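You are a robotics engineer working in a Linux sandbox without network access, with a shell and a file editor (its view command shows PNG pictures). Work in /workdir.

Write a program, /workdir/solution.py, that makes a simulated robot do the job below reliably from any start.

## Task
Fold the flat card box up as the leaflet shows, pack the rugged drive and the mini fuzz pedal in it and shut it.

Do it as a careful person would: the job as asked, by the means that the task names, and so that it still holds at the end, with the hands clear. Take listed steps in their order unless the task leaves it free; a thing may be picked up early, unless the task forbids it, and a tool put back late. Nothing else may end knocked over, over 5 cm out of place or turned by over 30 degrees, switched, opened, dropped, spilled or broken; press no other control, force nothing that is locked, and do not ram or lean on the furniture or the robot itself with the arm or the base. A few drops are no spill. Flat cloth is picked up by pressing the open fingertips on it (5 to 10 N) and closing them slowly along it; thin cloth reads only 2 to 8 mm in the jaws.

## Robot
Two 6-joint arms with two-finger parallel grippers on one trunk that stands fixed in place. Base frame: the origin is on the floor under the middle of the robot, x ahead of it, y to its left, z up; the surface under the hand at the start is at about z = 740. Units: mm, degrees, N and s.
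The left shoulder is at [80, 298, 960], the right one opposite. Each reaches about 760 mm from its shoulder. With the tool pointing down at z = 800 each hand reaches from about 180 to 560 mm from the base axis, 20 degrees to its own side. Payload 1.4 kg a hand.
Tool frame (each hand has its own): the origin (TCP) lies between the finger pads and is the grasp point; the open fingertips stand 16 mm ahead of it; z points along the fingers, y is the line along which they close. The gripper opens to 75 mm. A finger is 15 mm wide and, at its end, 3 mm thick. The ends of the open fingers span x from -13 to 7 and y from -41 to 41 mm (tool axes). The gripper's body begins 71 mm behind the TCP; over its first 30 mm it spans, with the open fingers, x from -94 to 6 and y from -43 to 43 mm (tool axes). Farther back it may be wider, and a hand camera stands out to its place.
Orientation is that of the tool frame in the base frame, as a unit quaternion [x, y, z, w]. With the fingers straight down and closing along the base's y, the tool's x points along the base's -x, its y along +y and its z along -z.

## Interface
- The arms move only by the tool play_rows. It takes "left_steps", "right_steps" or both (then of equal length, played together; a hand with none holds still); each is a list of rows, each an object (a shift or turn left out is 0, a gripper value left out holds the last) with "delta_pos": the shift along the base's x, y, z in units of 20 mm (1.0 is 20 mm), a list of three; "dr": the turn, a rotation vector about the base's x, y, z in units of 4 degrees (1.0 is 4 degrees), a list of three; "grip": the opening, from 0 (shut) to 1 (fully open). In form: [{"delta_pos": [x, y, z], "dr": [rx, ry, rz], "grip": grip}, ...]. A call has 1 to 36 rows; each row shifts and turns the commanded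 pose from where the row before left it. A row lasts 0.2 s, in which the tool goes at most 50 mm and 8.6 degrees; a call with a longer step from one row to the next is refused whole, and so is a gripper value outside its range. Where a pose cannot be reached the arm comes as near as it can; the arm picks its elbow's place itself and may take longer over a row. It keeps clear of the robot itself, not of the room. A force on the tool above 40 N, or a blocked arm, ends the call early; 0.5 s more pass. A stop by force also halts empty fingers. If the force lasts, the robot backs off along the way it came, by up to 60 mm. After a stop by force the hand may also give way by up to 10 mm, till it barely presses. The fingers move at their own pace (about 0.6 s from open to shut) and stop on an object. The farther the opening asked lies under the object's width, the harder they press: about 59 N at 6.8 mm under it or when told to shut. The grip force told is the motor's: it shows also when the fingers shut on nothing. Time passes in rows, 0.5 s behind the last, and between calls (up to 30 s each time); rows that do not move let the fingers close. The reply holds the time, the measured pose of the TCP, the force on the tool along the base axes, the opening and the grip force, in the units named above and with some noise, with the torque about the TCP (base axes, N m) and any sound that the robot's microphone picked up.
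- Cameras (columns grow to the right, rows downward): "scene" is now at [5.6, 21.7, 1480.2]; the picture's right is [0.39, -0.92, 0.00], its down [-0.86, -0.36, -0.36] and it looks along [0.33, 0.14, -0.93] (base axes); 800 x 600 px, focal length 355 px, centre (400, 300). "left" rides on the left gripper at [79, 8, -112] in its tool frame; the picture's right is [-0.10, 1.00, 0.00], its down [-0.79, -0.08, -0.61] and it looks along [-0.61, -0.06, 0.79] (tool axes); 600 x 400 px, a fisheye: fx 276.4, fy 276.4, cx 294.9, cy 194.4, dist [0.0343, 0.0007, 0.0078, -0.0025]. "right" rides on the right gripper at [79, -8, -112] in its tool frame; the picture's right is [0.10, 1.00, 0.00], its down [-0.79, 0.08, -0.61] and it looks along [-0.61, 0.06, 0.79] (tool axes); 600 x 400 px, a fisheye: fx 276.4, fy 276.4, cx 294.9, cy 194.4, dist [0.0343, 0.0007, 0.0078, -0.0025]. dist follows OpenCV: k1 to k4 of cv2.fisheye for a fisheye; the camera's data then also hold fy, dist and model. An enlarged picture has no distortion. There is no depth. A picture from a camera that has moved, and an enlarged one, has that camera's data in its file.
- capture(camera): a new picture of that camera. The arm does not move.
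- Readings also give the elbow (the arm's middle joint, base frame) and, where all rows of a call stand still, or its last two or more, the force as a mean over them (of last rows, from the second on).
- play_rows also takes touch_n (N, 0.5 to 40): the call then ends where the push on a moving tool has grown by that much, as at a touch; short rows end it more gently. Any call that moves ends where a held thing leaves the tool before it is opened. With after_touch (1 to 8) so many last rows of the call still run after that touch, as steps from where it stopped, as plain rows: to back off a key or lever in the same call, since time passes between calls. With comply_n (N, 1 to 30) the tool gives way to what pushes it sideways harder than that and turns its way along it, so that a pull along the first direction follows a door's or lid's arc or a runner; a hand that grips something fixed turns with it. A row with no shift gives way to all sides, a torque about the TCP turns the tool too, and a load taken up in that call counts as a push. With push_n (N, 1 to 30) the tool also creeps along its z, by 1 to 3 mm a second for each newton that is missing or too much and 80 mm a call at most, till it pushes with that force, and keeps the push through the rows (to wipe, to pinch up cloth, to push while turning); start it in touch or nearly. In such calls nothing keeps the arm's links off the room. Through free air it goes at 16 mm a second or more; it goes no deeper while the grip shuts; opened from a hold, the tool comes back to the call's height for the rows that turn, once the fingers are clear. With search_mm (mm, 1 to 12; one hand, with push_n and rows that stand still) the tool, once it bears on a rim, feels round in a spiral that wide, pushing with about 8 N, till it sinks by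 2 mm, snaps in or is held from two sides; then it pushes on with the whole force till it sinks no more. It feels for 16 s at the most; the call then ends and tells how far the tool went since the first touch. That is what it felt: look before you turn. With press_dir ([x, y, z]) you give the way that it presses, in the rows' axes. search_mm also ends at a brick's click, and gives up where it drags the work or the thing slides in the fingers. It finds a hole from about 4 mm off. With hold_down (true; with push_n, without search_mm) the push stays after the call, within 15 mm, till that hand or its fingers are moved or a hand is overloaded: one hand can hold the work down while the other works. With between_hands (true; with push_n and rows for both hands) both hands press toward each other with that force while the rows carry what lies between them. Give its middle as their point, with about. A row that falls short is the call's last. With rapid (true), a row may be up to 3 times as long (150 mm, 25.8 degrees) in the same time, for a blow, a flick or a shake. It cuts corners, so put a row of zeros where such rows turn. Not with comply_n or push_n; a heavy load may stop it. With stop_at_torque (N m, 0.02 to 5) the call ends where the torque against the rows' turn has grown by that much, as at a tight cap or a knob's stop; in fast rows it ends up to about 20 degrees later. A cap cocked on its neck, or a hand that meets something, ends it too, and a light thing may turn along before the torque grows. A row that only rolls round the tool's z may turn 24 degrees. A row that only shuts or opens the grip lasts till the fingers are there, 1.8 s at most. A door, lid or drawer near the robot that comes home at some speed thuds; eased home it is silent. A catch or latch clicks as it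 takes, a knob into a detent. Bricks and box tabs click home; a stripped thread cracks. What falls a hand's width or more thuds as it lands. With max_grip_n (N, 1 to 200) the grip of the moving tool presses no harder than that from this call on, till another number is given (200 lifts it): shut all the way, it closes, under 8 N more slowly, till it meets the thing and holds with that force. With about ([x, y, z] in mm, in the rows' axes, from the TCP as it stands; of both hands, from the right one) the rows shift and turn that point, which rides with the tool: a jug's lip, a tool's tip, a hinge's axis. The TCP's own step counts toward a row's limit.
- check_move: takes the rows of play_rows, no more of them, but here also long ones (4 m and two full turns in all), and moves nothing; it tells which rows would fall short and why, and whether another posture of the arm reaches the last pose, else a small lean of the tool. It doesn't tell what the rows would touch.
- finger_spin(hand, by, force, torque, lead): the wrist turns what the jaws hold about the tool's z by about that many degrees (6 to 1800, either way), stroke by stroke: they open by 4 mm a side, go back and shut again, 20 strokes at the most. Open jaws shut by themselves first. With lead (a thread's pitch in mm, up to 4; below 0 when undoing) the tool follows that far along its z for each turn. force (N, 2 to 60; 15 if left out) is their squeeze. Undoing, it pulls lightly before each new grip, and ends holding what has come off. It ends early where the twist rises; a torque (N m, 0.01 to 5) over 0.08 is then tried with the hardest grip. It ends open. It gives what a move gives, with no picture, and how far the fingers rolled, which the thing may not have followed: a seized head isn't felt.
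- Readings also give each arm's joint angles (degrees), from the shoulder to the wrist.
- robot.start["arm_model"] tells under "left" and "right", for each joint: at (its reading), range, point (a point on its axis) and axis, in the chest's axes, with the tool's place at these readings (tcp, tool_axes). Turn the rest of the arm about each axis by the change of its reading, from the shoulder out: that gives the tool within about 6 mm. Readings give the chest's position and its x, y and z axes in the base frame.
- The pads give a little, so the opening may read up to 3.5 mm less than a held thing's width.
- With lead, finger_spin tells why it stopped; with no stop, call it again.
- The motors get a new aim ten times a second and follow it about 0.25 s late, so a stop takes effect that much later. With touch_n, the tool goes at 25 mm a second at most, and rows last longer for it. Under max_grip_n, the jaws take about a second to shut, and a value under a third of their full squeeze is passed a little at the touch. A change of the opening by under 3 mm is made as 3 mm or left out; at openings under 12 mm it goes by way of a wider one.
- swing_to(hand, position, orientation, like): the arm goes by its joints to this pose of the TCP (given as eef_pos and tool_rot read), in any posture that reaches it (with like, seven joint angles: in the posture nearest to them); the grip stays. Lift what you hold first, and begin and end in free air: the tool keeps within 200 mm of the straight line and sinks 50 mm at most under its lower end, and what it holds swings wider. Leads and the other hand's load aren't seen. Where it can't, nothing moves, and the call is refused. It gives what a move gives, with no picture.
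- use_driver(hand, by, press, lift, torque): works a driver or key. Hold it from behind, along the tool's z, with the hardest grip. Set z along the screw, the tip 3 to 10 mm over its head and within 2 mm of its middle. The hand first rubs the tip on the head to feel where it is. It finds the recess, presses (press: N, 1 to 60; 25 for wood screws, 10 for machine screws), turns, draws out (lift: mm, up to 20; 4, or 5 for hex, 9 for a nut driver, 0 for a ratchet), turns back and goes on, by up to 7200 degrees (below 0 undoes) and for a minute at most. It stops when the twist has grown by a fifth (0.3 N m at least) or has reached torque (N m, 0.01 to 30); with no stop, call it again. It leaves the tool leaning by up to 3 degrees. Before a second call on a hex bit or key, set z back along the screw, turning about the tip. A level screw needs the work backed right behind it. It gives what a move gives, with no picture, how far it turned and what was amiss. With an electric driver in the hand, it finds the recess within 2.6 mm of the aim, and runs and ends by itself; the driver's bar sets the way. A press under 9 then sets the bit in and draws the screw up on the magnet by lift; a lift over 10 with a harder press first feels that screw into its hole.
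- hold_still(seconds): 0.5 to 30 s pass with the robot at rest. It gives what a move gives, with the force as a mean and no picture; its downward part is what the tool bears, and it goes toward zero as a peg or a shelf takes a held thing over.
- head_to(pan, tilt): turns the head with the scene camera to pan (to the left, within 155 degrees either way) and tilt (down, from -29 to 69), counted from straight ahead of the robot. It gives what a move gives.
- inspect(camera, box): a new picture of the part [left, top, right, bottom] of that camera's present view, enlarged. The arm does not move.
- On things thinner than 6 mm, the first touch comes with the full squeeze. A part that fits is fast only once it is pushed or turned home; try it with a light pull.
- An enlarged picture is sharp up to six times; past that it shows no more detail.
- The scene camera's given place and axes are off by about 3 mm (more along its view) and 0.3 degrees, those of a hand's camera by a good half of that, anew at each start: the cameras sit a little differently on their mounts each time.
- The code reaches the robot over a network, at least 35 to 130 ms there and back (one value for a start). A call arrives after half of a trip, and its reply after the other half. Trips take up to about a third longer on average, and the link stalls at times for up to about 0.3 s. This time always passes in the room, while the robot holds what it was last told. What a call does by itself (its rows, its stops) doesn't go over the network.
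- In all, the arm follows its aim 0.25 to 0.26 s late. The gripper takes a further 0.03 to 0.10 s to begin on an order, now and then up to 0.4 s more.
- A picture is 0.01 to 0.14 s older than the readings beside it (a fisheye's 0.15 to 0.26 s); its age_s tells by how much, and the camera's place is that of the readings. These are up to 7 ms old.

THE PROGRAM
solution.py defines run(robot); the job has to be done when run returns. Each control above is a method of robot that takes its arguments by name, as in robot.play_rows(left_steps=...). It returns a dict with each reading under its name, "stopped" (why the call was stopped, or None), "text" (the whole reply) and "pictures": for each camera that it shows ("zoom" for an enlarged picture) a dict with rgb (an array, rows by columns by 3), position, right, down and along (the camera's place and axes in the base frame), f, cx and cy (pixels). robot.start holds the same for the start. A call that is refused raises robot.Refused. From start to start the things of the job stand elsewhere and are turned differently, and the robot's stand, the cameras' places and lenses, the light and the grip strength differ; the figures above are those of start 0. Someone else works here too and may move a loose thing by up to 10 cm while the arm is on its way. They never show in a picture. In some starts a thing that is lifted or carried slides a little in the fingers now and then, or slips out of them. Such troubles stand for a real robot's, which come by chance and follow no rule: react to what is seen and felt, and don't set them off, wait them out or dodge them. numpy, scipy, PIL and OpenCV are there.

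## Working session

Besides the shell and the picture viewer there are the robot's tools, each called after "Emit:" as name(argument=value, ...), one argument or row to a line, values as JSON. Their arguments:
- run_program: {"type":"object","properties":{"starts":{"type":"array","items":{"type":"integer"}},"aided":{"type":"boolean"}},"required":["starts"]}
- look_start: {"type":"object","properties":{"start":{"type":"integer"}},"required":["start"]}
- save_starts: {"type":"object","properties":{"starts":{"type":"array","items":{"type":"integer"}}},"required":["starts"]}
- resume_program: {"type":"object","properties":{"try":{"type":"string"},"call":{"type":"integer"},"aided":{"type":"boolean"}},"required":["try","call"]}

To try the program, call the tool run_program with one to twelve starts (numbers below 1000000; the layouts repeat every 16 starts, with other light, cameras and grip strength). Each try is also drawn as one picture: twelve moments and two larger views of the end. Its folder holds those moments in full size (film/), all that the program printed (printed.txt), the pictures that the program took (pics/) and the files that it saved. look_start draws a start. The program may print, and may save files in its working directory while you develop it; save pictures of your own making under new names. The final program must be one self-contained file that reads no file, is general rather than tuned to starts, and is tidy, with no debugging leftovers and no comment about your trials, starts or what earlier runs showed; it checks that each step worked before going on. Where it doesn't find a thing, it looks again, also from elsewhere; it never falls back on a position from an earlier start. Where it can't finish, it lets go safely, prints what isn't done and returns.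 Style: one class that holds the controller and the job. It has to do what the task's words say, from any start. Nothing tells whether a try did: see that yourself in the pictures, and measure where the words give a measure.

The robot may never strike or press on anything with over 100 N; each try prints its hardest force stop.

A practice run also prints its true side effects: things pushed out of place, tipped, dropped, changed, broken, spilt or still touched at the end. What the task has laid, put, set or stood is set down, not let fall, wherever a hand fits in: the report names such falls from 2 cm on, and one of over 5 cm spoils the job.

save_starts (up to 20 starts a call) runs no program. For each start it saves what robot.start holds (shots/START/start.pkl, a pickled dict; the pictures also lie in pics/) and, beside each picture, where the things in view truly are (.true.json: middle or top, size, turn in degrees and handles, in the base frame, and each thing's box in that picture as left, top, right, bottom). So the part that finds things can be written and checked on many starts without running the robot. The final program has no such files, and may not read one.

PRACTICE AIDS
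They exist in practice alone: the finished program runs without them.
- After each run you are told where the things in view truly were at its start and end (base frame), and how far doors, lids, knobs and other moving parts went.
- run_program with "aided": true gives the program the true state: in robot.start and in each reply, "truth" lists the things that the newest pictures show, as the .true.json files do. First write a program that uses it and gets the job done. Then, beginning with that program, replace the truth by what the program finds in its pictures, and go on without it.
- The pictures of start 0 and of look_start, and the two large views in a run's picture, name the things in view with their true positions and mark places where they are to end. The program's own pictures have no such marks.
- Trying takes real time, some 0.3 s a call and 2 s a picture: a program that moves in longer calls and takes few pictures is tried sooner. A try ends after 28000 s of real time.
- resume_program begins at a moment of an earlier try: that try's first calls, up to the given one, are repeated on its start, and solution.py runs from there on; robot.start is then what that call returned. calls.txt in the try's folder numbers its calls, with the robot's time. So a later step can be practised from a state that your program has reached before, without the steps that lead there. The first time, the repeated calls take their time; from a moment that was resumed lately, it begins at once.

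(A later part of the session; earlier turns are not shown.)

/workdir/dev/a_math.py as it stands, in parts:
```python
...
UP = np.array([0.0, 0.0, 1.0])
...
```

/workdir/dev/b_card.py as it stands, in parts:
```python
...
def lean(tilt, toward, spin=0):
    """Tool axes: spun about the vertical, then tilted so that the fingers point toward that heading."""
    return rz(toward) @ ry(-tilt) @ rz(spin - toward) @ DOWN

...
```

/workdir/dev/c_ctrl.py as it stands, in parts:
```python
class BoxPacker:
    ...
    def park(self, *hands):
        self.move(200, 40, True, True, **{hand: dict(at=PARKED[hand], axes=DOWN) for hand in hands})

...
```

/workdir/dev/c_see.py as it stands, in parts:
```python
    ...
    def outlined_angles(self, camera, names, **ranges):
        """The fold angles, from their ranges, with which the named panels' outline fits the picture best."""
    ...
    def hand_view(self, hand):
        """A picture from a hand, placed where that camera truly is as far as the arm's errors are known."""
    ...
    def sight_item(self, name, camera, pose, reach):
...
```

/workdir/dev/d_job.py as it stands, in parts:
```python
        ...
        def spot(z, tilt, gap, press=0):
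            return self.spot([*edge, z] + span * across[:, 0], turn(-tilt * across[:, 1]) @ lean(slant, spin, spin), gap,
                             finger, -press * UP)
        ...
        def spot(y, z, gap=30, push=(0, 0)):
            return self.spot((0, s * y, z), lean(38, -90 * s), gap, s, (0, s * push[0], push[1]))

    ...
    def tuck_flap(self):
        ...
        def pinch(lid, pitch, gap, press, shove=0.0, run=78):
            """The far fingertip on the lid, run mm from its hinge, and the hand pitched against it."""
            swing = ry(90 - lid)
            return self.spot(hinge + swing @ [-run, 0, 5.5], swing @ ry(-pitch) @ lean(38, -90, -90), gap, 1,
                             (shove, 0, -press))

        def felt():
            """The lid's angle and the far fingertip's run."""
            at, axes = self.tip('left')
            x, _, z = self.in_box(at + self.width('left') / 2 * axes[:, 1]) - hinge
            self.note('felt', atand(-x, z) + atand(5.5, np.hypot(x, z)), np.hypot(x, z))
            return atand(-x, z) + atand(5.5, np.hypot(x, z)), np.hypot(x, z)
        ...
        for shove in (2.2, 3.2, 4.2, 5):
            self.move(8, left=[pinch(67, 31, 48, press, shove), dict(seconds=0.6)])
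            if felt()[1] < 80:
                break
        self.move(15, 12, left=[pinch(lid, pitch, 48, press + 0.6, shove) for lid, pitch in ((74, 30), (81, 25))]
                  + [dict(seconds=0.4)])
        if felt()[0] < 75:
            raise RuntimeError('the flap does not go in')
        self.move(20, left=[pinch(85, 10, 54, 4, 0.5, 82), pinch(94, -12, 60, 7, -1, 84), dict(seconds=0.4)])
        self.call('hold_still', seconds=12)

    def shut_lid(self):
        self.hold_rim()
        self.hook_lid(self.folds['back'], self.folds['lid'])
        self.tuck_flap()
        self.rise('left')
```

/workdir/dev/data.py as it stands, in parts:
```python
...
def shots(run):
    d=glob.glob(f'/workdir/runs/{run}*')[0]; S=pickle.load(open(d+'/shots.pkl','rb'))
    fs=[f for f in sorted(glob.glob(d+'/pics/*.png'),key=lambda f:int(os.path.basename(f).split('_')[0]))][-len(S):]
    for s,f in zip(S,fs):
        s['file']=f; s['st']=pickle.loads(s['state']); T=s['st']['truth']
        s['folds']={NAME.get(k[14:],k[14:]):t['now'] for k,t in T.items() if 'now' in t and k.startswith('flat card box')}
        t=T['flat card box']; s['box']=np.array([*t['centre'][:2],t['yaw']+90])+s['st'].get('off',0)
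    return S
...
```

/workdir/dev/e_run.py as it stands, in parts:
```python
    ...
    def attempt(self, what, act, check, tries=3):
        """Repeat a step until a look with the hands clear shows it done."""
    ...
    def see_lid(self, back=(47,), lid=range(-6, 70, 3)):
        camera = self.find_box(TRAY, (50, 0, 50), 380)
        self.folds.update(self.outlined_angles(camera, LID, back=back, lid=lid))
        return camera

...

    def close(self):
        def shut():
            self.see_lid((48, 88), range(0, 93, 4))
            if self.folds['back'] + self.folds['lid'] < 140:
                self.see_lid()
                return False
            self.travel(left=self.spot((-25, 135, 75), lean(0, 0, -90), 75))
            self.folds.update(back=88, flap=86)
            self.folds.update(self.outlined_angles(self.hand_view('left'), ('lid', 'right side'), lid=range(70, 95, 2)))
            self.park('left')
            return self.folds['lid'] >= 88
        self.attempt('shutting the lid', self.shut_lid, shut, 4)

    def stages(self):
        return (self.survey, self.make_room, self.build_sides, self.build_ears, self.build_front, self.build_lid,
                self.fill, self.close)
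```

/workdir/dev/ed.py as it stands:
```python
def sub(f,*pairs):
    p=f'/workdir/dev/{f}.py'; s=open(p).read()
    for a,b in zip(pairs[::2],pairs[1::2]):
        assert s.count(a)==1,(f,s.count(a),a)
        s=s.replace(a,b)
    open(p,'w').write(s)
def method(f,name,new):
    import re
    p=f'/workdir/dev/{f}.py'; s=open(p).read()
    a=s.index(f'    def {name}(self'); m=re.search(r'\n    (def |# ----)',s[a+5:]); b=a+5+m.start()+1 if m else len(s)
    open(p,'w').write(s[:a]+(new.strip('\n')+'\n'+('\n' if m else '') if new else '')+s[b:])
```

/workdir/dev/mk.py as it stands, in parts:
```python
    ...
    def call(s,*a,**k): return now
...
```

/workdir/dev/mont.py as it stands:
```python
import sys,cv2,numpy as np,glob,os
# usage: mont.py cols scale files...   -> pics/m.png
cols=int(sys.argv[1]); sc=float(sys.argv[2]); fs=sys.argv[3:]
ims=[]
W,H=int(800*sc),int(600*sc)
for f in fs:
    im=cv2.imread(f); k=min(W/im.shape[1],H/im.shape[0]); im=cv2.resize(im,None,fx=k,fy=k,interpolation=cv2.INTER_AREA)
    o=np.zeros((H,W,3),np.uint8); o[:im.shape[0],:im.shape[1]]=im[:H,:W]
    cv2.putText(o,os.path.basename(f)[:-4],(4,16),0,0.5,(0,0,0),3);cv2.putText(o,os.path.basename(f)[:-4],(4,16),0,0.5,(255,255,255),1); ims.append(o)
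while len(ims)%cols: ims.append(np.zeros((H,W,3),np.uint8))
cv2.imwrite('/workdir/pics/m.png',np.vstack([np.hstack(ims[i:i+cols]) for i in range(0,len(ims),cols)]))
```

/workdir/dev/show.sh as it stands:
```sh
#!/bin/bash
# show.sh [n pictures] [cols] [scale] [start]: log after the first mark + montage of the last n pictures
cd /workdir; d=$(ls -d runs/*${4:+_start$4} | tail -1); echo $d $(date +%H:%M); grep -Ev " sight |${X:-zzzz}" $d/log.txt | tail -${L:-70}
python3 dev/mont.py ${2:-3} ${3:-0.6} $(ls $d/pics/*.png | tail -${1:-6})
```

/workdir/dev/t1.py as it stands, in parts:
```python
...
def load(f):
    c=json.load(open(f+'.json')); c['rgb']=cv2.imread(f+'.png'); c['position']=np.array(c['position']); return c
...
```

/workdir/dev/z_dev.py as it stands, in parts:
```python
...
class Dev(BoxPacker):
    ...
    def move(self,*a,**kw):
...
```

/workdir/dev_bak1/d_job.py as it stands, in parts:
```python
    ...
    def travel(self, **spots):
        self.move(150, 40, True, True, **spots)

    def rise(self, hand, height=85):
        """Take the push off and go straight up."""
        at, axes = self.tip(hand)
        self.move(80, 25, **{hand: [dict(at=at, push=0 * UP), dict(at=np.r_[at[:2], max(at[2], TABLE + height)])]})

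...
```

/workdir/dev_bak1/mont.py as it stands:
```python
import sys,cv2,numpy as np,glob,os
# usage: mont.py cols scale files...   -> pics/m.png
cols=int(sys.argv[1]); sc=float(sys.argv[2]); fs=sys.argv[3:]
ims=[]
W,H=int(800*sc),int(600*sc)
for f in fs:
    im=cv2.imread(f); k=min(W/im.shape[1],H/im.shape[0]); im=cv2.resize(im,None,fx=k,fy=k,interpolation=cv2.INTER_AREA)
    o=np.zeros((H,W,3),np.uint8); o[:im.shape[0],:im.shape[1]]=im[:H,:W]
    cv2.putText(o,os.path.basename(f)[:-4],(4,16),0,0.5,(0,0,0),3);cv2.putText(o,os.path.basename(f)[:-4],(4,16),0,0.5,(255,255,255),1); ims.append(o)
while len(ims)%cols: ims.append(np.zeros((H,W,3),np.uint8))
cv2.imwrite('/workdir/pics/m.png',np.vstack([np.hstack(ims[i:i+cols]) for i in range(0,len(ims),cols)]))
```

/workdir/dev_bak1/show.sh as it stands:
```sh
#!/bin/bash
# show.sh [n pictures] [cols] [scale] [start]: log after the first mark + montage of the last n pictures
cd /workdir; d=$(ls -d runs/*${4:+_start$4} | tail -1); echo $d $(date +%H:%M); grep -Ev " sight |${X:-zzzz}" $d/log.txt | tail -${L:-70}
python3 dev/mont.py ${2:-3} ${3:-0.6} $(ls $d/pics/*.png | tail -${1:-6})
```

```bash
cd /workdir && d=$(ls -d runs/100*); grep -E "tuck_flap|felt|SNAP|hold_rim" $d/log.txt | cut -c1-200; ls $d/pics | tail -14; python3 dev/mont.py 3 0.6 $(ls $d/pics/*.png | tail -9); cat dev/c_take.py
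```

```text
536   mv hold_rim r [-66.3 -76.7  44.4] err [-2.8 -3.7 -2.6] F [-1.4 -2.4 17.2] w 0.0
540   mv tuck_flap l [-42.9 -16.9  78.3] err [-4.6  3.1 -2.4] F [1.3 1.3 5.7] w 74.8
541 SNAP  B=87 L=72 rb=94 rw=103 T=87
541 felt 69.3 83.0
542   mv tuck_flap l [-27.8 -18.1  83.1] err [4.2 1.9 3. ] F [-7.4  1.2  1.4] w 65.8
543 SNAP  B=84 I=92 L=69 fl=70 rb=93
544   mv tuck_flap l [-23.4 -18.2  76.5] err [-0.   1.8 -0.2] F [ 5.  -2.1 -0.2] w 47.7
545 SNAP  lb=89 L=73 fl=98 rb=89
545 felt 67.3 78.1
546   mv tuck_flap l [-25.8 -18.2  58.1] err [3.5 1.8 2.6] F [-0.2  1.4  6.6] w 48.2
547 SNAP  B=86 L=82 fl=106
547 felt 78.5 75.5
548   mv tuck_flap l [-30.8 -19.9  59.2] err [13.   0.1 10.9] F [-7.1  2.9 14.1] w 60.3
549 SNAP  F=89 L=87 fl=90 T=89
603_zoom.json
603_zoom.png
605_zoom.json
605_zoom.png
607_zoom.json
607_zoom.png
609_zoom.json
609_zoom.png
611_zoom.json
611_zoom.png
620_zoom.json
620_zoom.png
621_zoom.json
621_zoom.png

    # ---- the two items

    def grasp(self, pose, pitch, up=0.0, gap=0):
        """The waypoint for holding an item that lies at this pose."""
        return dict(at=placed(pose, [pitch / 8, 0, 5 + up]), axes=lean(pitch, pose[2], pose[2]), gap=gap)

    def can_grasp(self, hand, pose, pitch):
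        return all(self.reaches(hand, point['at'], point['axes'], 4) and body_gap(point['at'], point['axes'], 75) > 8
                   for point in (self.grasp(pose, pitch, up) for up in (0, 62)))

    def grasps(self, name):
        """The ways to take an item, as cost, hand, pose and pitch; the gripper's bulge must miss other things."""
        for hand, flip in product(HANDS, (0, 180)):
            pose = self.items[name] + [0, 0, flip]
            room = sample(self.room, on_map(placed(pose, list(product((35, 65), (-50, 0, 50), [0]))))).min()
            for pitch in range(-4, 41, 4):
                if self.can_grasp(hand, pose, pitch):
                    across = SIGN[hand] * (self.bench[1] - pose[1]) > 0
                    yield abs(pitch - 12) + 4 * max(12 - room, 0) + 15 * across, hand, pose, pitch

    def route(self, start, goal):
        """A place to pass on the way, so that a low load stays over open table."""
        def cost(via):
            way = np.r_[np.linspace(start, via, 15), np.linspace(via, goal, 15)]
            return np.maximum(55 - sample(self.room, on_map(way)), 0).sum()
        middle = (start + goal) / 2
        return min((middle + part * (goal - start) * [1, -1, 0] for part in (0, 0.25, -0.25, 0.5, -0.5)), key=cost)

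    def carry(self, name, hand, start, pitch, way, height, floor=0):
        """Take an item along the way's poses and set it down at the last; tells whether it got there."""
        def facing(pose):
            bearing = self.bearing(hand, pose)
            return np.r_[pose[:2], bearing + wrap(pose[2] - bearing)]

        def held():
            return abs(self.width(hand) - ITEMS[name][1]) < 4

        def set_down(pose, level):
            self.go(hand, **self.grasp(pose, pitch, level + 8), speed=40, within=2)
            self.move(20, **{hand: [self.grasp(pose, pitch, level - 1), dict(seconds=0.4),
                                    dict(gap=ITEMS[name][1] + 14), dict(seconds=0.6)]})
            self.rise(hand, 65)
        self.travel(**{hand: self.grasp(start, pitch, 62, 75)})
        seen = self.sight_item(name, self.hand_view(hand), start, 130)
        change = self.items[name] - start
        change[2] = wrap(change[2], 180)
        if not seen or abs(change).max() > 12:
            return False
        start = facing(start + change)
        self.go(hand, **self.grasp(start, pitch, 32, 75), within=3)
        self.move(40, 25, True, **{hand: self.grasp(start, pitch, 0, 75)})
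        self.move(**{hand: [self.grasp(start, pitch), dict(seconds=0.6)]})
        if not held():
            return False
        try:
            self.move(100, 35, True, True, **{hand: [self.grasp(pose, pitch, height) for pose in (start, *way)]})
            if held():
                self.go(hand, **self.grasp(way[-1], pitch, height - 4), within=3)
        except RuntimeError:
            self.travel(**{hand: self.grasp(start, pitch, height)})
            set_down(start, 0)
            raise
        if not held():
            return False
        set_down(way[-1], floor)
        self.items[name] = way[-1]
        return True

    def draw_nearer(self, name):
        """Slide an item that lies too far for a grasp toward the robot, with the fingertips on its middle."""
        at = placed(self.items[name], [0, 0, ITEMS[name][2] + 2])
        hand = 'left' if at[1] > 0 else 'right'
        shift = max((rz(heading) @ [-70, 0, 0] for heading in (0, 25, -25, 50, -50)),
                    key=lambda step: min(sample(self.room, on_map([at + step]))[0], 60))
        axes = self.leaning(hand, [at, at + 50 * UP, at + shift], 10)
        if axes is None:
            raise RuntimeError(f'the {name} is out of reach')
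        self.travel(**{hand: dict(at=at + 50 * UP, axes=axes, gap=0)})
        self.go(hand, at + 8 * UP, axes, within=4)
        pull = 3.5 * shift / 70 - 6 * UP
        self.move(30, **{hand: [dict(at=at, push=-6 * UP), dict(push=pull), dict(at=at + shift), dict(push=-2 * UP)]})

    def blank_way(self):
        """The poses through which the blank slides to the bench."""
        change = self.bench - self.box
        return np.linspace(self.box, self.bench, int(max(np.linalg.norm(change[:2]) / 20, abs(change[2]) / 8)) + 2)

    def work_area(self):
        hull = np.concatenate(list(box_solids({}).values()))
        return covered([placed(self.bench, ELBOW_ROOM)] + [placed(pose, hull) for pose in self.blank_way()[1:]], 8)

    def in_the_way(self, name):
        return bool((covered([self.item_area(name)]) & self.work_area()).any())

    def set_aside(self, name):
        """Move an item to the best free place beside the work area."""
        taken = self.work_area() | covered([self.item_area(other) for other in ITEMS if other != name], 8) | covered(
            [placed(self.box, corners) for corners in box_solids({}).values()])
        room = np.minimum(self.room, distances(~taken) + 8)
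        grasps, places = sorted(self.grasps(name), key=lambda grasp: grasp[0]), []
        for hand, swing in product({grasp[1] for grasp in grasps}, (0, -30, 30, -60, 60)):
            for x, y, _ in MAP[::4, ::4][(room[::4, ::4] > 45) & (MAP[::4, ::4, 0] > self.edge + 40)]:
                pose = np.array([x, y, self.bearing(hand, (x, y)) + swing])
                if SIGN[hand] * (y - self.bench[1]) > 0 and np.hypot(x - 60, abs(y) - 300) < 480:
                    least = sample(room, on_map(placed(pose, [[-25, 0, 0], [25, 0, 0]]))).min()
                    places.append((3 * max(58 - least, 0) + np.linalg.norm(pose[:2] - self.items[name][:2]) / 20
                                   + abs(swing) / 10, hand, pose))
        plans = []
        for hand in HANDS:
            for cost, _, goal in sorted((place for place in places if place[1] == hand), key=lambda place: place[0])[:150]:
                if self.can_grasp(hand, goal, 12):
                    plans += [(cost + grasp[0], *grasp[1:], goal) for grasp in grasps
                              if grasp[1] == hand and grasp[0] < 50 and self.can_grasp(hand, goal, grasp[3])][:1]
        if not plans:
            self.draw_nearer(name)
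            return
        _, hand, start, pitch, goal = min(plans, key=lambda plan: plan[0])
        self.note('aside', name, _, hand, start, pitch, goal)
        bearing = self.bearing(hand, start)
        start[2] = bearing + wrap(start[2] - bearing)
        self.carry(name, hand, start, pitch, [self.route(start, goal), goal], 42)

    def is_packed(self, name):
        return bool((abs(self.in_box(self.item_area(name))[:, :2] - [5, 0]) < [57, 76]).all())

    def pack(self, name):
        goal = np.r_[self.on_box(5, {'drive': 31, 'pedal': -38}[name])[:2], self.box[2]]
        plans = [grasp for grasp in self.grasps(name) if grasp[0] < 60 and self.can_grasp(grasp[1], goal, grasp[3])]
        if not plans:
            self.draw_nearer(name)
            return
        _, hand, start, pitch = min(plans, key=lambda plan: plan[0])
        self.note('pack', name, _, hand, start, pitch)
        beside = np.r_[self.on_box(-15, SIGN[hand] * 150)[:2], self.box[2]]
        if self.carry(name, hand, start, pitch, [beside, goal], 54, CARD):
            self.move(80, **{hand: self.grasp(beside, pitch, 70, 75)})
```

View /workdir/pics/m.png

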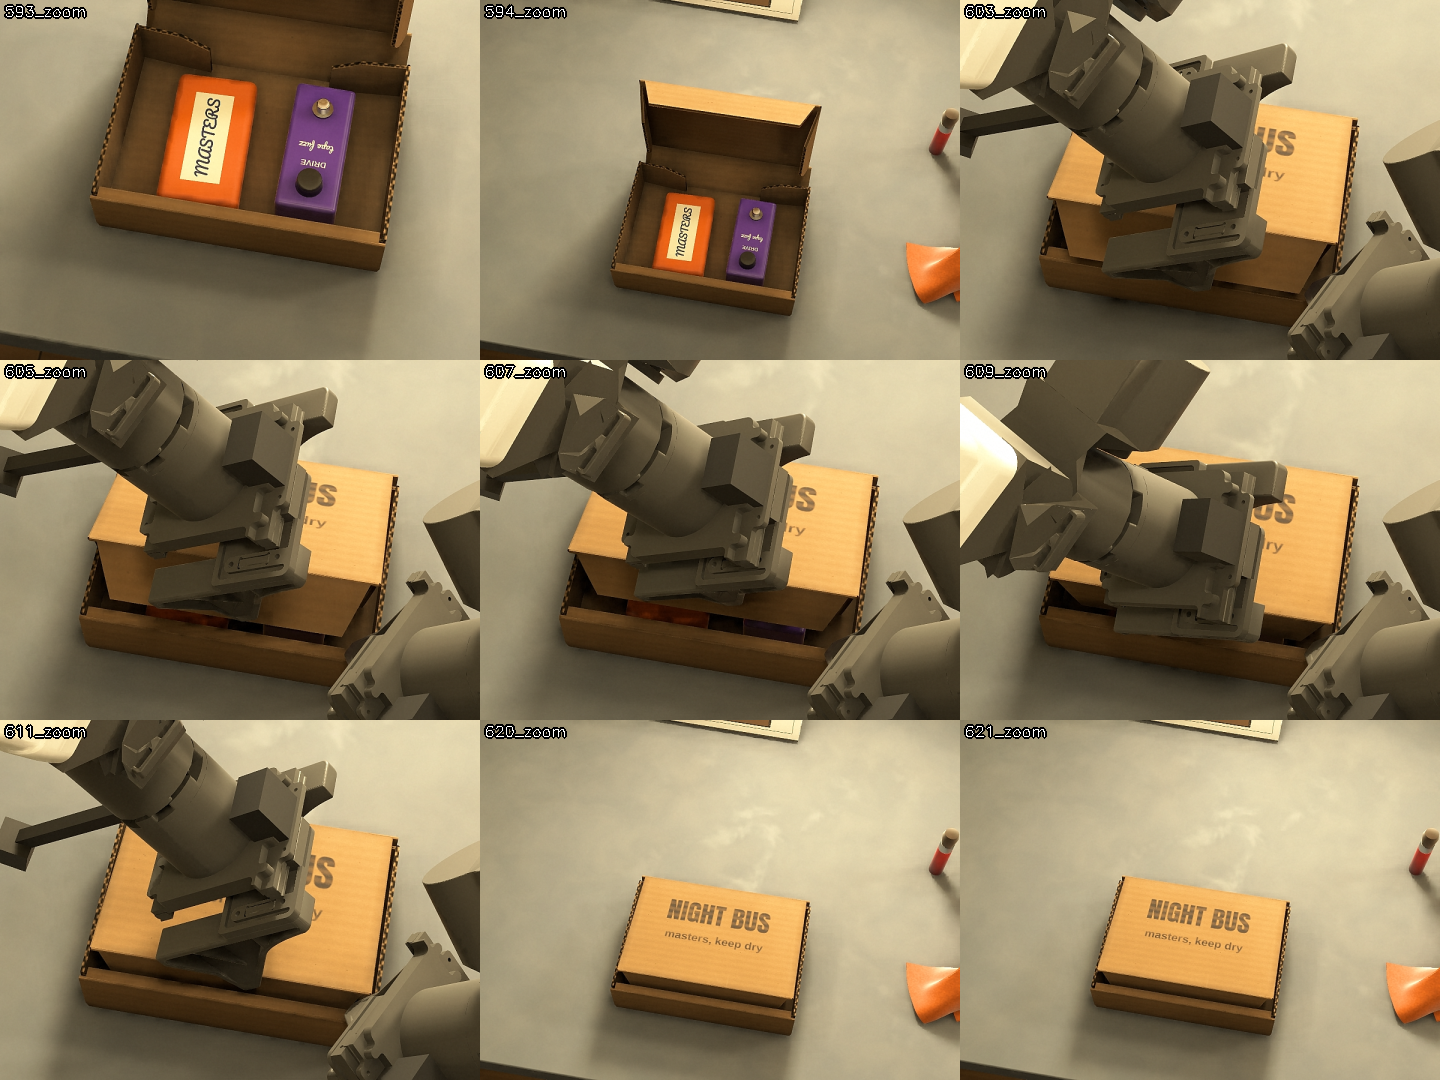

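```bash
cd /workdir && d=$(ls -d runs/100*); ls $d; python3 - <<'E'
import pickle,numpy as np,glob
for r in ('100','094','085_start9'):
    d=glob.glob(f'/workdir/runs/{r}*')[0]
    S=pickle.load(open(d+'/shots.pkl','rb'))
    T={}
    for s in S:
        T.update(s['truth'])
        t=s['truth']
        if 'flat card box' in t and any('pedal' in k for k in t):
            b=t['flat card box']; a=np.radians(b['yaw']+90); R=np.array([[np.cos(a),np.sin(a)],[-np.sin(a),np.cos(a)]])
            print(r,s['n'],[(k,np.round(R@(np.array(v['centre'][:2])-b['centre'][:2]),1),v['centre'][2],v['yaw']-b['yaw']) for k,v in t.items() if 'pedal' in k or 'drive' in k])
E
```

```text
calls.txt
film
film.png
log.txt
pics
printed.txt
shots.pkl
solution.py
states.pkl
100 532 [('rugged drive', array([-1., 32.]), 752.0, 2.0), ('mini fuzz pedal', array([  3., -40.]), 759.0, 179.0)]
100 541 [('rugged drive', array([-1., 32.]), 752.0, 2.0), ('mini fuzz pedal', array([  3., -40.]), 759.0, 179.0)]
100 543 [('rugged drive', array([-1., 32.]), 752.0, 2.0), ('mini fuzz pedal', array([  3., -40.]), 759.0, 179.0)]
100 545 [('rugged drive', array([ 0., 32.]), 752.0, 2.0), ('mini fuzz pedal', array([  3., -40.]), 759.0, 179.0)]
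100 547 [('rugged drive', array([ 0., 32.]), 752.0, 2.0), ('mini fuzz pedal', array([  3., -40.]), 759.0, 179.0)]
100 549 [('rugged drive', array([ 0., 32.]), 752.0, 2.0), ('mini fuzz pedal', array([  3., -40.]), 759.0, 179.0)]
100 557 [('rugged drive', array([ 0., 32.]), 752.0, 2.0), ('mini fuzz pedal', array([  3., -40.]), 759.0, 179.0)]
100 558 [('rugged drive', array([ 0., 32.]), 752.0, 2.0), ('mini fuzz pedal', array([  3., -40.]), 759.0, 179.0)]
094 507 [('rugged drive', array([ 4., 32.]), 752.0, 1.0), ('mini fuzz pedal', array([  4., -40.]), 759.0, 180.0)]
094 509 [('rugged drive', array([ 4., 32.]), 752.0, 1.0), ('mini fuzz pedal', array([  4., -40.]), 759.0, 180.0)]
094 511 [('rugged drive', array([ 4., 32.]), 752.0, 1.0), ('mini fuzz pedal', array([  4., -40.]), 759.0, 180.0)]
094 513 [('rugged drive', array([ 2., 32.]), 752.0, 1.0), ('mini fuzz pedal', array([  4., -40.]), 759.0, 180.0)]
094 516 [('rugged drive', array([ 1., 32.]), 752.0, 2.0), ('mini fuzz pedal', array([  3., -40.]), 759.0, 180.0)]
094 518 [('rugged drive', array([ 0., 32.]), 752.0, 2.0), ('mini fuzz pedal', array([  3., -40.]), 759.0, 180.0)]
094 520 [('rugged drive', array([-1., 32.]), 752.0, 2.0), ('mini fuzz pedal', array([  3., -40.]), 759.0, 180.0)]
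094 522 [('rugged drive', array([-1., 32.]), 752.0, 2.0), ('mini fuzz pedal', array([  3., -40.]), 759.0, 180.0)]
094 531 [('rugged drive', array([-1., 32.]), 752.0, 2.0), ('mini fuzz pedal', array([  3., -40.]), 759.0, 179.0)]
085_start9 394 [('rugged drive', array([  92.1, -251.4]), 749.0, 254.0), ('mini fuzz pedal', array([-150.5, -210.2]), 756.0, 225.0)]
085_start9 408 [('rugged drive', array([ 124., -231.]), 749.0, 269.0), ('mini fuzz pedal', array([-121., -254.]), 756.0, 240.0)]
085_start9 411 [('rugged drive', array([ 119.9, -234.1]), 749.0, 268.0), ('mini fuzz pedal', array([-125.4, -252.8]), 756.0, 239.0)]
085_start9 418 [('rugged drive', array([ 119.9, -234.1]), 749.0, 268.0), ('mini fuzz pedal', array([-125.4, -252.8]), 756.0, 239.0)]
085_start9 419 [('rugged drive', array([ 119.9, -234.1]), 749.0, 268.0), ('mini fuzz pedal', array([-125.4, -252.8]), 756.0, 239.0)]
085_start9 420 [('rugged drive', array([ 119.9, -234.1]), 749.0, 268.0), ('mini fuzz pedal', array([-125.4, -252.8]), 756.0, 239.0)]
085_start9 421 [('rugged drive', array([ 119.9, -234.1]), 749.0, 268.0), ('mini fuzz pedal', array([-125.4, -252.8]), 756.0, 239.0)]
085_start9 424 [('rugged drive', array([ 119.9, -234.1]), 749.0, 268.0), ('mini fuzz pedal', array([-125.4, -252.8]), 756.0, 239.0)]
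085_start9 442 [('rugged drive', array([-0.5, 30. ]), 752.0, 0.0), ('mini fuzz pedal', array([-125.4, -252.8]), 756.0, 239.0)]
085_start9 443 [('rugged drive', array([-0.5, 30. ]), 752.0, 0.0), ('mini fuzz pedal', array([-125.4, -252.8]), 756.0, 239.0)]
085_start9 444 [('rugged drive', array([-0.5, 30. ]), 752.0, 0.0), ('mini fuzz pedal', array([-125.4, -252.8]), 756.0, 239.0)]
085_start9 445 [('rugged drive', array([-0.5, 30. ]), 752.0, 0.0), ('mini fuzz pedal', array([-125.4, -252.8]), 756.0, 239.0)]
085_start9 446 [('rugged drive', array([-0.5, 30. ]), 752.0, 0.0), ('mini fuzz pedal', array([-125.4, -252.8]), 756.0, 239.0)]
085_start9 449 [('rugged drive', array([-0.5, 30. ]), 752.0, 0.0), ('mini fuzz pedal', array([-125.4, -252.8]), 756.0, 239.0)]
085_start9 464 [('rugged drive', array([-0.5, 30. ]), 752.0, 0.0), ('mini fuzz pedal', array([  4.4, -37.1]), 759.0, 180.0)]
085_start9 465 [('rugged drive', array([-0.5, 30. ]), 752.0, 0.0), ('mini fuzz pedal', array([  4.4, -37.1]), 759.0, 180.0)]
085_start9 466 [('rugged drive', array([-0.5, 30. ]), 752.0, 0.0), ('mini fuzz pedal', array([  4.4, -37.1]), 759.0, 180.0)]
```

```bash
cd /workdir && cat > /tmp/p.py <<'E'
exec(open('dev/ed.py').read())
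sub('dev/d_job.py', """        self.move(20, left=[pinch(85, 10, 54, 4, 0.5, 82), pinch(94, -12, 60, 7, -1, 84), dict(seconds=0.4)])
        self.call('hold_still', seconds=12)
""", """        self.move(20, left=[pinch(82, 4, 50, press + 1, 0.5), pinch(85, -14, 52, 4)])
        for press in (8, 12):
            self.move(20, left=[pinch(93, -18, 52, press, -1, 84), dict(seconds=0.6)])
            if felt()[0] > 91:
                break
        self.call('hold_still', seconds=12)
""")
sub('dev/d_job.py', """    def shut_lid(self):
""", """    def press_lid(self):
        \"\"\"Press a lid home whose flap is already behind the front wall.\"\"\"
        axes = lean(35, -90)
        self.travel(left=self.spot((-30, 0, 110), axes))
        self.move(25, left=[self.spot((-30, 0, 55), axes, push=-3 * UP), self.spot((-30, 0, 45), axes, push=-10 * UP)])
        self.call('hold_still', seconds=20)
        self.rise('left')

    def shut_lid(self):
""")
method('dev/e_run.py','close','''    def close(self):
        def act():
            if self.folds['lid'] > 78:
                self.press_lid()
            else:
                self.shut_lid()

        def shut():
            if self.sight_item('pedal', self.see_lid(), self.items['pedal'], 30):
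                return False
            self.travel(left=self.spot((-25, 135, 75), lean(0, 0, -90), 75))
            self.folds.update(back=88, flap=86)
            self.folds.update(self.outlined_angles(self.hand_view('left'), ('lid', 'right side'), lid=range(60, 95, 2)))
            self.park('left')
            return self.folds['lid'] >= 88
        self.attempt('shutting the lid', act, shut, 5)
''')
E
python3 /tmp/p.py; cat > dev/e2.py <<'E'
WATCH=dict(tuck_flap=((0,0,50),230)); TRIES=2
def experiment(d):
    d.see_lid(); d.close()
E
python3 dev/mk.py dev/e2.py 094_start1 end
```

```text
resume call 531
DRY EXC [('experiment', 1599), ('close', 1479), ('attempt', 1554), ('attempt', 1350)] RuntimeError('it did not work')Traceback (most recent call last):
  File "/tmp/p.py", line 2, in <module>
    sub('dev/d_job.py', """        self.move(20, left=[pinch(85, 10, 54, 4, 0.5, 82), pinch(94, -12, 60, 7, -1, 84), dict(seconds=0.4)])
    ~~~^^^^^^^^^^^^^^^^^^^^^^^^^^^^^^^^^^^^^^^^^^^^^^^^^^^^^^^^^^^^^^^^^^^^^^^^^^^^^^^^^^^^^^^^^^^^^^^^^^^^^^^^^^^^^^^^^^^^^^^^^^^^^^^^^
            self.call('hold_still', seconds=12)
            ^^^^^^^^^^^^^^^^^^^^^^^^^^^^^^^^^^^
    ...<5 lines>...
            self.call('hold_still', seconds=12)
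            ^^^^^^^^^^^^^^^^^^^^^^^^^^^^^^^^^^^
    """)
    ^^^^
  File "<string>", line 2, in sub
FileNotFoundError: [Errno 2] No such file or directory: '/workdir/dev/dev/d_job.py.py'
```

Emit:
resume_program(
  try="094_start1",
  call=531,
  aided=true,
)

```text
start 1: the program ran to its end; ended at 1190 s after 54 calls; force stops 0; side effects: none; picture: runs/101_start1/film.png
truly, at the start (base frame, mm): flat card box middle [404.0, 133.0, 741.0], turned -67.0 degrees; rugged drive middle [525.0, -71.0, 749.0], turned -58.0 degrees; flat card box inside top [406.0, 134.0, 743.0], turned -67.0 degrees; mini fuzz pedal middle [345.0, -71.0, 756.0], turned -123.0 degrees; flat card box left side middle [359.0, 237.0, 741.0], turned to 0.0 degrees (shut 90.0, open 0.0); flat card box left front ear middle [276.0, 201.0, 741.0], turned to -0.0 degrees (shut 90.0, open 0.0); flat card box front wall middle [323.0, 98.0, 741.0], turned to -0.0 degrees (shut 90.0, open 0.0); flat card box left back ear middle [440.0, 272.0, 741.0], turned to 0.0 degrees (shut 90.0, open 0.0); flat card box wall top middle [300.0, 89.0, 741.0], turned to -0.0 degrees (shut 90.0, open 0.0); cleaner bottle cap middle [291.0, -320.0, 748.0], turned 90.0 degrees; flat card box inner wall middle [278.0, 79.0, 741.0], turned to -0.0 degrees (shut 90.0, open 0.0); flat card box back wall middle [485.0, 168.0, 741.0], turned to -0.0 degrees (shut 90.0, open 0.0); caddy middle [414.0, -500.0, 766.0], turned -90.0 degrees; flat card box left lid wing middle [523.0, 297.0, 741.0], turned to 0.0 degrees (shut 90.0, open 0.0); flat card box right side middle [449.0, 30.0, 741.0], turned to 0.0 degrees (shut 90.0, open 0.0); flat card box right front ear middle [366.0, -6.0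, 741.0], turned to -0.0 degrees (shut 90.0, open 0.0)
truly, at the end (base frame, mm): flat card box middle [385.0, 77.0, 741.0], turned -90.0 degrees; flat card box inside top [387.0, 77.0, 743.0], turned -90.0 degrees; cleaner bottle cap middle [291.0, -320.0, 748.0], turned 90.0 degrees; duster middle [436.0, -244.0, 755.0], its own corners [[422.0, -128.0, 742.0], [363.0, -217.0, 741.0], [352.0, -337.0, 741.0], [504.0, -250.0, 741.0]], 29% lying open; folded teal t-shirt middle [414.0, 557.0, 771.0], turned -89.0 degrees; flat card box left side middle [385.0, 169.0, 763.0], turned to 89.2 degrees (shut 90.0, open 0.0); caddy middle [414.0, -500.0, 766.0], turned -90.0 degrees; flat card box left lid wing middle [390.0, 161.0, 769.0], turned to 102.3 degrees (shut 90.0, open 0.0); folded teal t-shirt middle [423.0, 562.0, 750.0], turned -91.0 degrees; head cleaner bottle middle [545.0, -335.0, 780.0], turned -90.0 degrees; flat card box wall top middle [322.0, 77.0, 785.0], turned to 90.4 degrees (shut 90.0, open 0.0); flat card box lid flap middle [330.0, 77.0, 768.0], turned to 86.6 degrees (shut 90.0, open 0.0); flat card box front wall middle [319.0, 77.0, 763.0], turned to 89.3 degrees (shut 90.0, open 0.0); flat card box inner wall middle [326.0, 77.0, 763.0], turned to 88.7 degrees (shut 90.0, open 0.0); flat card box lid middle [393.0, 77.0, 785.0], turned to 92.8 degrees (shut 90.0, open 0.0); swab tube middle [550.0, -215.0, 780.0], turned -90.0 degrees
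truly, parts that move: flat card box left side turns from 90 (shut) to 0 (open) degrees: 0 at the start, 0 to 89.2 on the way, 89.2 at the end; flat card box left front ear turns from 90 (shut) to 0 (open) degrees: -0 at the start, -0 to 90.6 on the way, 89.6 at the end; flat card box front wall turns from 90 (shut) to 0 (open) degrees: -0 at the start, -0 to 90.6 on the way, 89.3 at the end; flat card box left back ear turns from 90 (shut) to 0 (open) degrees: 0 at the start, 0 to 95.1 on the way, 89.3 at the end; flat card box wall top turns from 90 (shut) to 0 (open) degrees: -0 at the start, -0 to 90.4 on the way, 90.4 at the end; flat card box inner wall turns from 90 (shut) to 0 (open) degrees: -0 at the start, -0 to 93.9 on the way, 88.7 at the end; flat card box back wall turns from 90 (shut) to 0 (open) degrees: -0 at the start, -0 to 87.6 on the way, 87.1 at the end; flat card box left lid wing turns from 90 (shut) to 0 (open) degrees: 0 at the start, 0 to 103.4 on the way, 102.3 at the end
shutting the lid: the flap does not go in
```

```bash
cd /workdir && X="mv (travel|go|rise|park)" dev/show.sh 6 3 0.6 | cut -c1-260
```

```text
runs/101_start1 09:49
532 box [383.2  76.   -0.4] 0.9
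532 === MARK a20 t 1075.8
532 TRY shutting the lid
536   mv hold_rim r [-65.1 -76.2  44.5] err [-1.6 -3.2 -2.5] F [-1.5 -3.3 17.5] w 0.0
538   mv hook_lid l [ 80.4 -16.4 126.9] err [-0.5  1.  -0.4] F [ 1.5 -1.2  4.3] w 74.8
539   mv hook_lid l [-18.8 -12.4 120.2] err [-10.2   5.   -7.4] F [ 7.2 -3.5 -0.1] w 74.8
540   mv tuck_flap l [-42.8 -16.7  77.9] err [-4.5  3.3 -2.9] F [0.9 1.7 5.3] w 74.8
541 SNAP  B=87 L=72 rb=94 rw=103 T=86
541 felt 69.5 82.7
542   mv tuck_flap l [-28.6 -18.9  82.8] err [3.4 1.1 2.7] F [-7.1  2.2  1.4] w 66.0
543 SNAP  B=84 I=93 L=70 fl=69 rb=93
544   mv tuck_flap l [-23.5 -18.5  76.3] err [-0.1  1.5 -0.4] F [ 5.4 -2.4 -1.2] w 47.7
545 SNAP  L=73 fl=98 rb=89
545 felt 67.5 78.1
546   mv tuck_flap l [-26.7 -18.6  58.6] err [2.6 1.4 3.1] F [0.2 1.8 6.5] w 48.0
547 SNAP  B=86 L=82 fl=104
547 felt 78.3 76.5
548   mv tuck_flap l [-31.  -20.5  59.7] err [12.9 -0.5 11.4] F [-5.8  2.5 14.7] w 60.9
549 SNAP  F=89 I=90 L=86 fl=91 T=88
552   mv withdraw l [-27.9 -19.5  84.4] err  F [ 0.1 -0.1 -0.8] w 75.0
557 box [383.8  76.6  -0.3] 0.8
558 box [383.7  76.8  -0.1] 0.8
558 CHECK shutting the lid False ls=89/89 rs=89/88 lf=90/0 rf=90/0 lb=89/95 rb=89/94 F=89/89 T=89/85 I=90/95 B=86/47 L=86/69 fl=91/73 lw=103/103 rw=103/102 box [383.7  76.8  -0.1] err [-1.3 -0.2 -0.1] t0
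558 === MARK a21 t 1135.8
558 TRY shutting the lid
563   mv hold_rim r [-66.6 -75.1  44.1] err [-3.1 -2.1 -2.9] F [-2.8 -2.7 17. ] w 0.0
565   mv hook_lid l [ 39.7 -15.4 117.8] err [-1.6  1.9  0.5] F [1.1 0.5 3. ] w 75.0
566   mv hook_lid l [-17.1 -14.7 118.2] err [-8.6  2.6 -9.3] F [ 7.6 -2.1 -1.6] w 75.0
567   mv tuck_flap l [-45.7 -13.9  75. ] err [-7.3  6.1 -5.8] F [0.8 1.6 4.2] w 75.0
568 SNAP  F=90 lb=89 lf=91 L=83 fl=92 T=89 box=[385, 77, 741],0,t0
568 felt 72.3 84.0
569   mv tuck_flap l [-34.3 -15.1  78.2] err [-2.3  4.9 -1.9] F [-7.5  1.9  0.9] w 66.0
570 SNAP  lf=90
571   mv tuck_flap l [ -8.2 -16.5  79.5] err [15.2  3.5  2.8] F [ 6.8 -1.5 -0.6] w 48.4
572 SNAP  
572 felt 58.6 67.4
573   mv tuck_flap l [-14.3 -16.3  62.2] err [14.9  3.7  6.7] F [1.9 1.8 5.8] w 48.4
574 SNAP  B=87 I=89 lw=102 L=91 fl=88 rw=102 T=90
574 felt 72.2 66.5
574 TROUBLE [('shut_lid', 1334), ('tuck_flap', 1327)] RuntimeError('the flap does not go in')
575 SNAP trouble 
576   mv withdraw l [-12.  -16.4  62.5] err  F [0.3 2.1 5. ] w 74.8
581 box [384.7  77.1   0.2] 0.8
585 CHECK shutting the lid True ls=89/89 rs=89/88 lf=90/0 rf=90/0 lb=89/95 rb=89/94 F=89/89 T=90/85 I=89/95 B=87/88 L=93/92 fl=87/86 lw=102/103 rw=102/102 box [384.7  77.1   0.2] err [-0.3  0.1  0.2] t0
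585 === MARK end t 1189.7
```

View /workdir/pics/m.png

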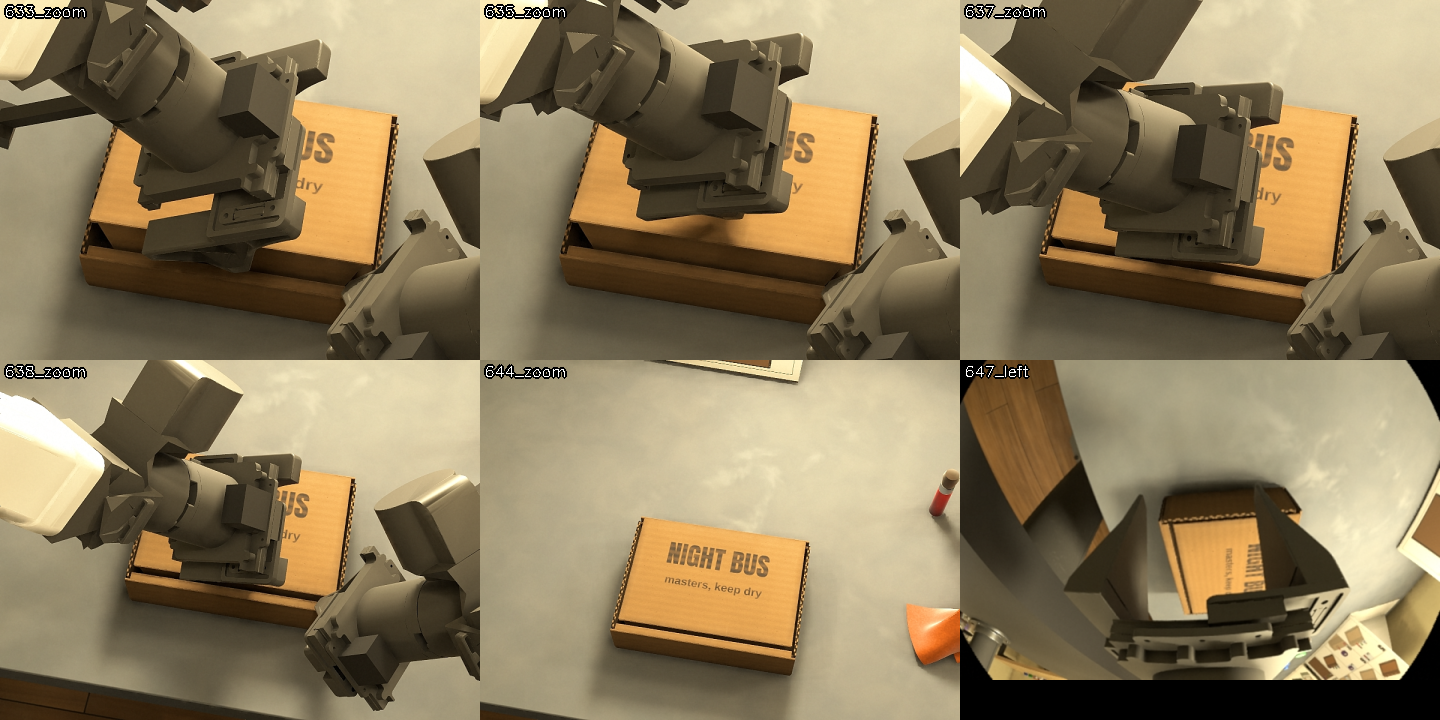

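```bash
cd /workdir && cat dev/ed.py; sed -i "s#'dev/d_job.py'#'d_job'#; s#'dev/e_run.py'#'e_run'#; s#lean(0, 0, -90), 75#lean(15, -90, -90), 75#" /tmp/p.py && python3 /tmp/p.py && python3 dev/mk.py dev/e2.py 094_start1 end
```

```text
def sub(f,*pairs):
    p=f'/workdir/dev/{f}.py'; s=open(p).read()
    for a,b in zip(pairs[::2],pairs[1::2]):
        assert s.count(a)==1,(f,s.count(a),a)
        s=s.replace(a,b)
    open(p,'w').write(s)
def method(f,name,new):
    import re
    p=f'/workdir/dev/{f}.py'; s=open(p).read()
    a=s.index(f'    def {name}(self'); m=re.search(r'\n    (def |# ----)',s[a+5:]); b=a+5+m.start()+1 if m else len(s)
    open(p,'w').write(s[:a]+(new.strip('\n')+'\n'+('\n' if m else '') if new else '')+s[b:])
resume call 531
DRY EXC [('experiment', 1615), ('close', 1495), ('attempt', 1570), ('attempt', 1360), ('check2', 1569), ('shut', 1488), ('sight_item', 808), ('search', 604)] TypeError("'NoneType' object is not subscriptable")
```

Emit:
resume_program(
  try="094_start1",
  call=531,
  aided=true,
)

```text
start 1: the program ran to its end; ended at 1190 s after 45 calls; force stops 0; side effects: none; picture: runs/102_start1/film.png
truly, at the start (base frame, mm): flat card box middle [404.0, 133.0, 741.0], turned -67.0 degrees; rugged drive middle [525.0, -71.0, 749.0], turned -58.0 degrees; flat card box inside top [406.0, 134.0, 743.0], turned -67.0 degrees; mini fuzz pedal middle [345.0, -71.0, 756.0], turned -123.0 degrees; flat card box left side middle [359.0, 237.0, 741.0], turned to 0.0 degrees (shut 90.0, open 0.0); flat card box left front ear middle [276.0, 201.0, 741.0], turned to -0.0 degrees (shut 90.0, open 0.0); flat card box front wall middle [323.0, 98.0, 741.0], turned to -0.0 degrees (shut 90.0, open 0.0); flat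 card box left back ear middle [440.0, 272.0, 741.0], turned to 0.0 degrees (shut 90.0, open 0.0); flat card box wall top middle [300.0, 89.0, 741.0], turned to -0.0 degrees (shut 90.0, open 0.0); cleaner bottle cap middle [291.0, -320.0, 748.0], turned 90.0 degrees; flat card box inner wall middle [278.0, 79.0, 741.0], turned to -0.0 degrees (shut 90.0, open 0.0); flat card box back wall middle [485.0, 168.0, 741.0], turned to -0.0 degrees (shut 90.0, open 0.0); caddy middle [414.0, -500.0, 766.0], turned -90.0 degrees; flat card box left lid wing middle [523.0, 297.0, 741.0], turned to 0.0 degrees (shut 90.0, open 0.0); flat card box right side middle [449.0, 30.0, 741.0], turned to 0.0 degrees (shut 90.0, open 0.0); flat card box right front ear middle [366.0, -6.0, 741.0], turned to -0.0 degrees (shut 90.0, open 0.0)
truly, at the end (base frame, mm): flat card box middle [385.0, 77.0, 741.0], turned -90.0 degrees; flat card box inside top [386.0, 77.0, 743.0], turned -90.0 degrees; cleaner bottle cap middle [291.0, -320.0, 748.0], turned 90.0 degrees; folded teal t-shirt middle [414.0, 557.0, 771.0], turned -89.0 degrees; duster middle [436.0, -244.0, 755.0], its own corners [[422.0, -128.0, 742.0], [363.0, -217.0, 741.0], [352.0, -337.0, 741.0], [504.0, -250.0, 741.0]], 29% lying open; flat card box left side middle [385.0, 168.0, 763.0], turned to 89.7 degrees (shut 90.0, open 0.0); caddy middle [414.0, -500.0, 766.0], turned -90.0 degrees; flat card box left lid wing middle [390.0, 160.0, 766.0], turned to 102.6 degrees (shut 90.0, open 0.0); folded teal t-shirt middle [423.0, 562.0, 750.0], turned -91.0 degrees; head cleaner bottle middle [545.0, -335.0, 780.0], turned -90.0 degrees; flat card box wall top middle [321.0, 77.0, 785.0], turned to 89.9 degrees (shut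 90.0, open 0.0); flat card box front wall middle [318.0, 77.0, 763.0], turned to 89.3 degrees (shut 90.0, open 0.0); flat card box inner wall middle [325.0, 77.0, 763.0], turned to 89.1 degrees (shut 90.0, open 0.0); flat card box lid flap middle [329.0, 77.0, 761.0], turned to 84.0 degrees (shut 90.0, open 0.0); flat card box lid middle [392.0, 77.0, 781.0], turned to 95.5 degrees (shut 90.0, open 0.0); swab tube middle [550.0, -215.0, 780.0], turned -90.0 degrees
truly, parts that move: flat card box left side turns from 90 (shut) to 0 (open) degrees: 0 at the start, 0 to 89.7 on the way, 89.7 at the end; flat card box left front ear turns from 90 (shut) to 0 (open) degrees: -0 at the start, -0 to 89.9 on the way, 89.5 at the end; flat card box front wall turns from 90 (shut) to 0 (open) degrees: -0 at the start, -0 to 90.6 on the way, 89.3 at the end; flat card box left back ear turns from 90 (shut) to 0 (open) degrees: 0 at the start, 0 to 95.1 on the way, 89.5 at the end; flat card box wall top turns from 90 (shut) to 0 (open) degrees: -0 at the start, -0 to 89.9 on the way, 89.9 at the end; flat card box inner wall turns from 90 (shut) to 0 (open) degrees: -0 at the start, -0 to 93.9 on the way, 89.1 at the end; flat card box back wall turns from 90 (shut) to 0 (open) degrees: -0 at the start, -0 to 88.9 on the way, 87.3 at the end; flat card box left lid wing turns from 90 (shut) to 0 (open) degrees: 0 at the start, 0 to 103.4 on the way, 102.6 at the end
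```

```bash
cd /workdir && X="mv (travel|go|rise|park)" dev/show.sh 6 3 0.6 | cut -c1-260 | tail -18;  python3 dev/mk.py dev/e2.py 085_start9 close
```

```text
549 SNAP  L=86 fl=91 T=87
550   mv tuck_flap l [-25.1 -18.5  61.4] err [14.2  1.5  9.1] F [5.8 1.5 9.8] w 51.7
551 SNAP  F=89 I=90 fl=90 T=88
551 felt 84.9 70.8
552   mv tuck_flap l [-25.1 -18.2  60.6] err [14.2  1.8  8.3] F [ 4.4  2.1 14.9] w 51.5
553 SNAP  lb=89 L=87 T=89
553 felt 85.4 70.7
556   mv withdraw l [-24.9 -17.5  84.7] err  F [-1.9  0.2 -1.4] w 74.8
561 box [383.8  76.8  -0.3] 0.8
561 item pedal [400.9  45.7  -0.1] 27 -2.8
565 CHECK shutting the lid False ls=89/89 rs=89/88 lf=90/0 rf=90/0 lb=89/95 rb=89/94 F=89/89 T=90/85 I=89/95 B=86/88 L=86/84 fl=91/86 lw=103/103 rw=103/102 box [383.8  76.8  -0.3] err [-1.2 -0.2 -0.3] t0
565 === MARK a21 t 1148.2
565 TRY shutting the lid
567   mv press_lid l [-38.8   5.   37. ] err [-8.8  5.  -8. ] F [ 0.8  1.2 12.9] w 0.0
572 box [383.8  77.   -0.3] 0.7
572 item pedal [387.8  43.1   0.1] 0 -1.5
576 CHECK shutting the lid True ls=90/89 rs=89/88 lf=90/0 rf=90/0 lb=90/95 rb=90/94 F=89/89 T=90/85 I=89/95 B=87/88 L=96/92 fl=84/86 lw=103/103 rw=103/102 box [383.8  77.   -0.3] err [-1.2 -0.  -0.3] t0
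576 === MARK end t 1190.4
resume call 466
DRY EXC [('experiment', 1615), ('close', 1495), ('attempt', 1570), ('attempt', 1360), ('check2', 1569), ('shut', 1488), ('sight_item', 808), ('search', 604)] TypeError("'NoneType' object is not subscriptable")
```

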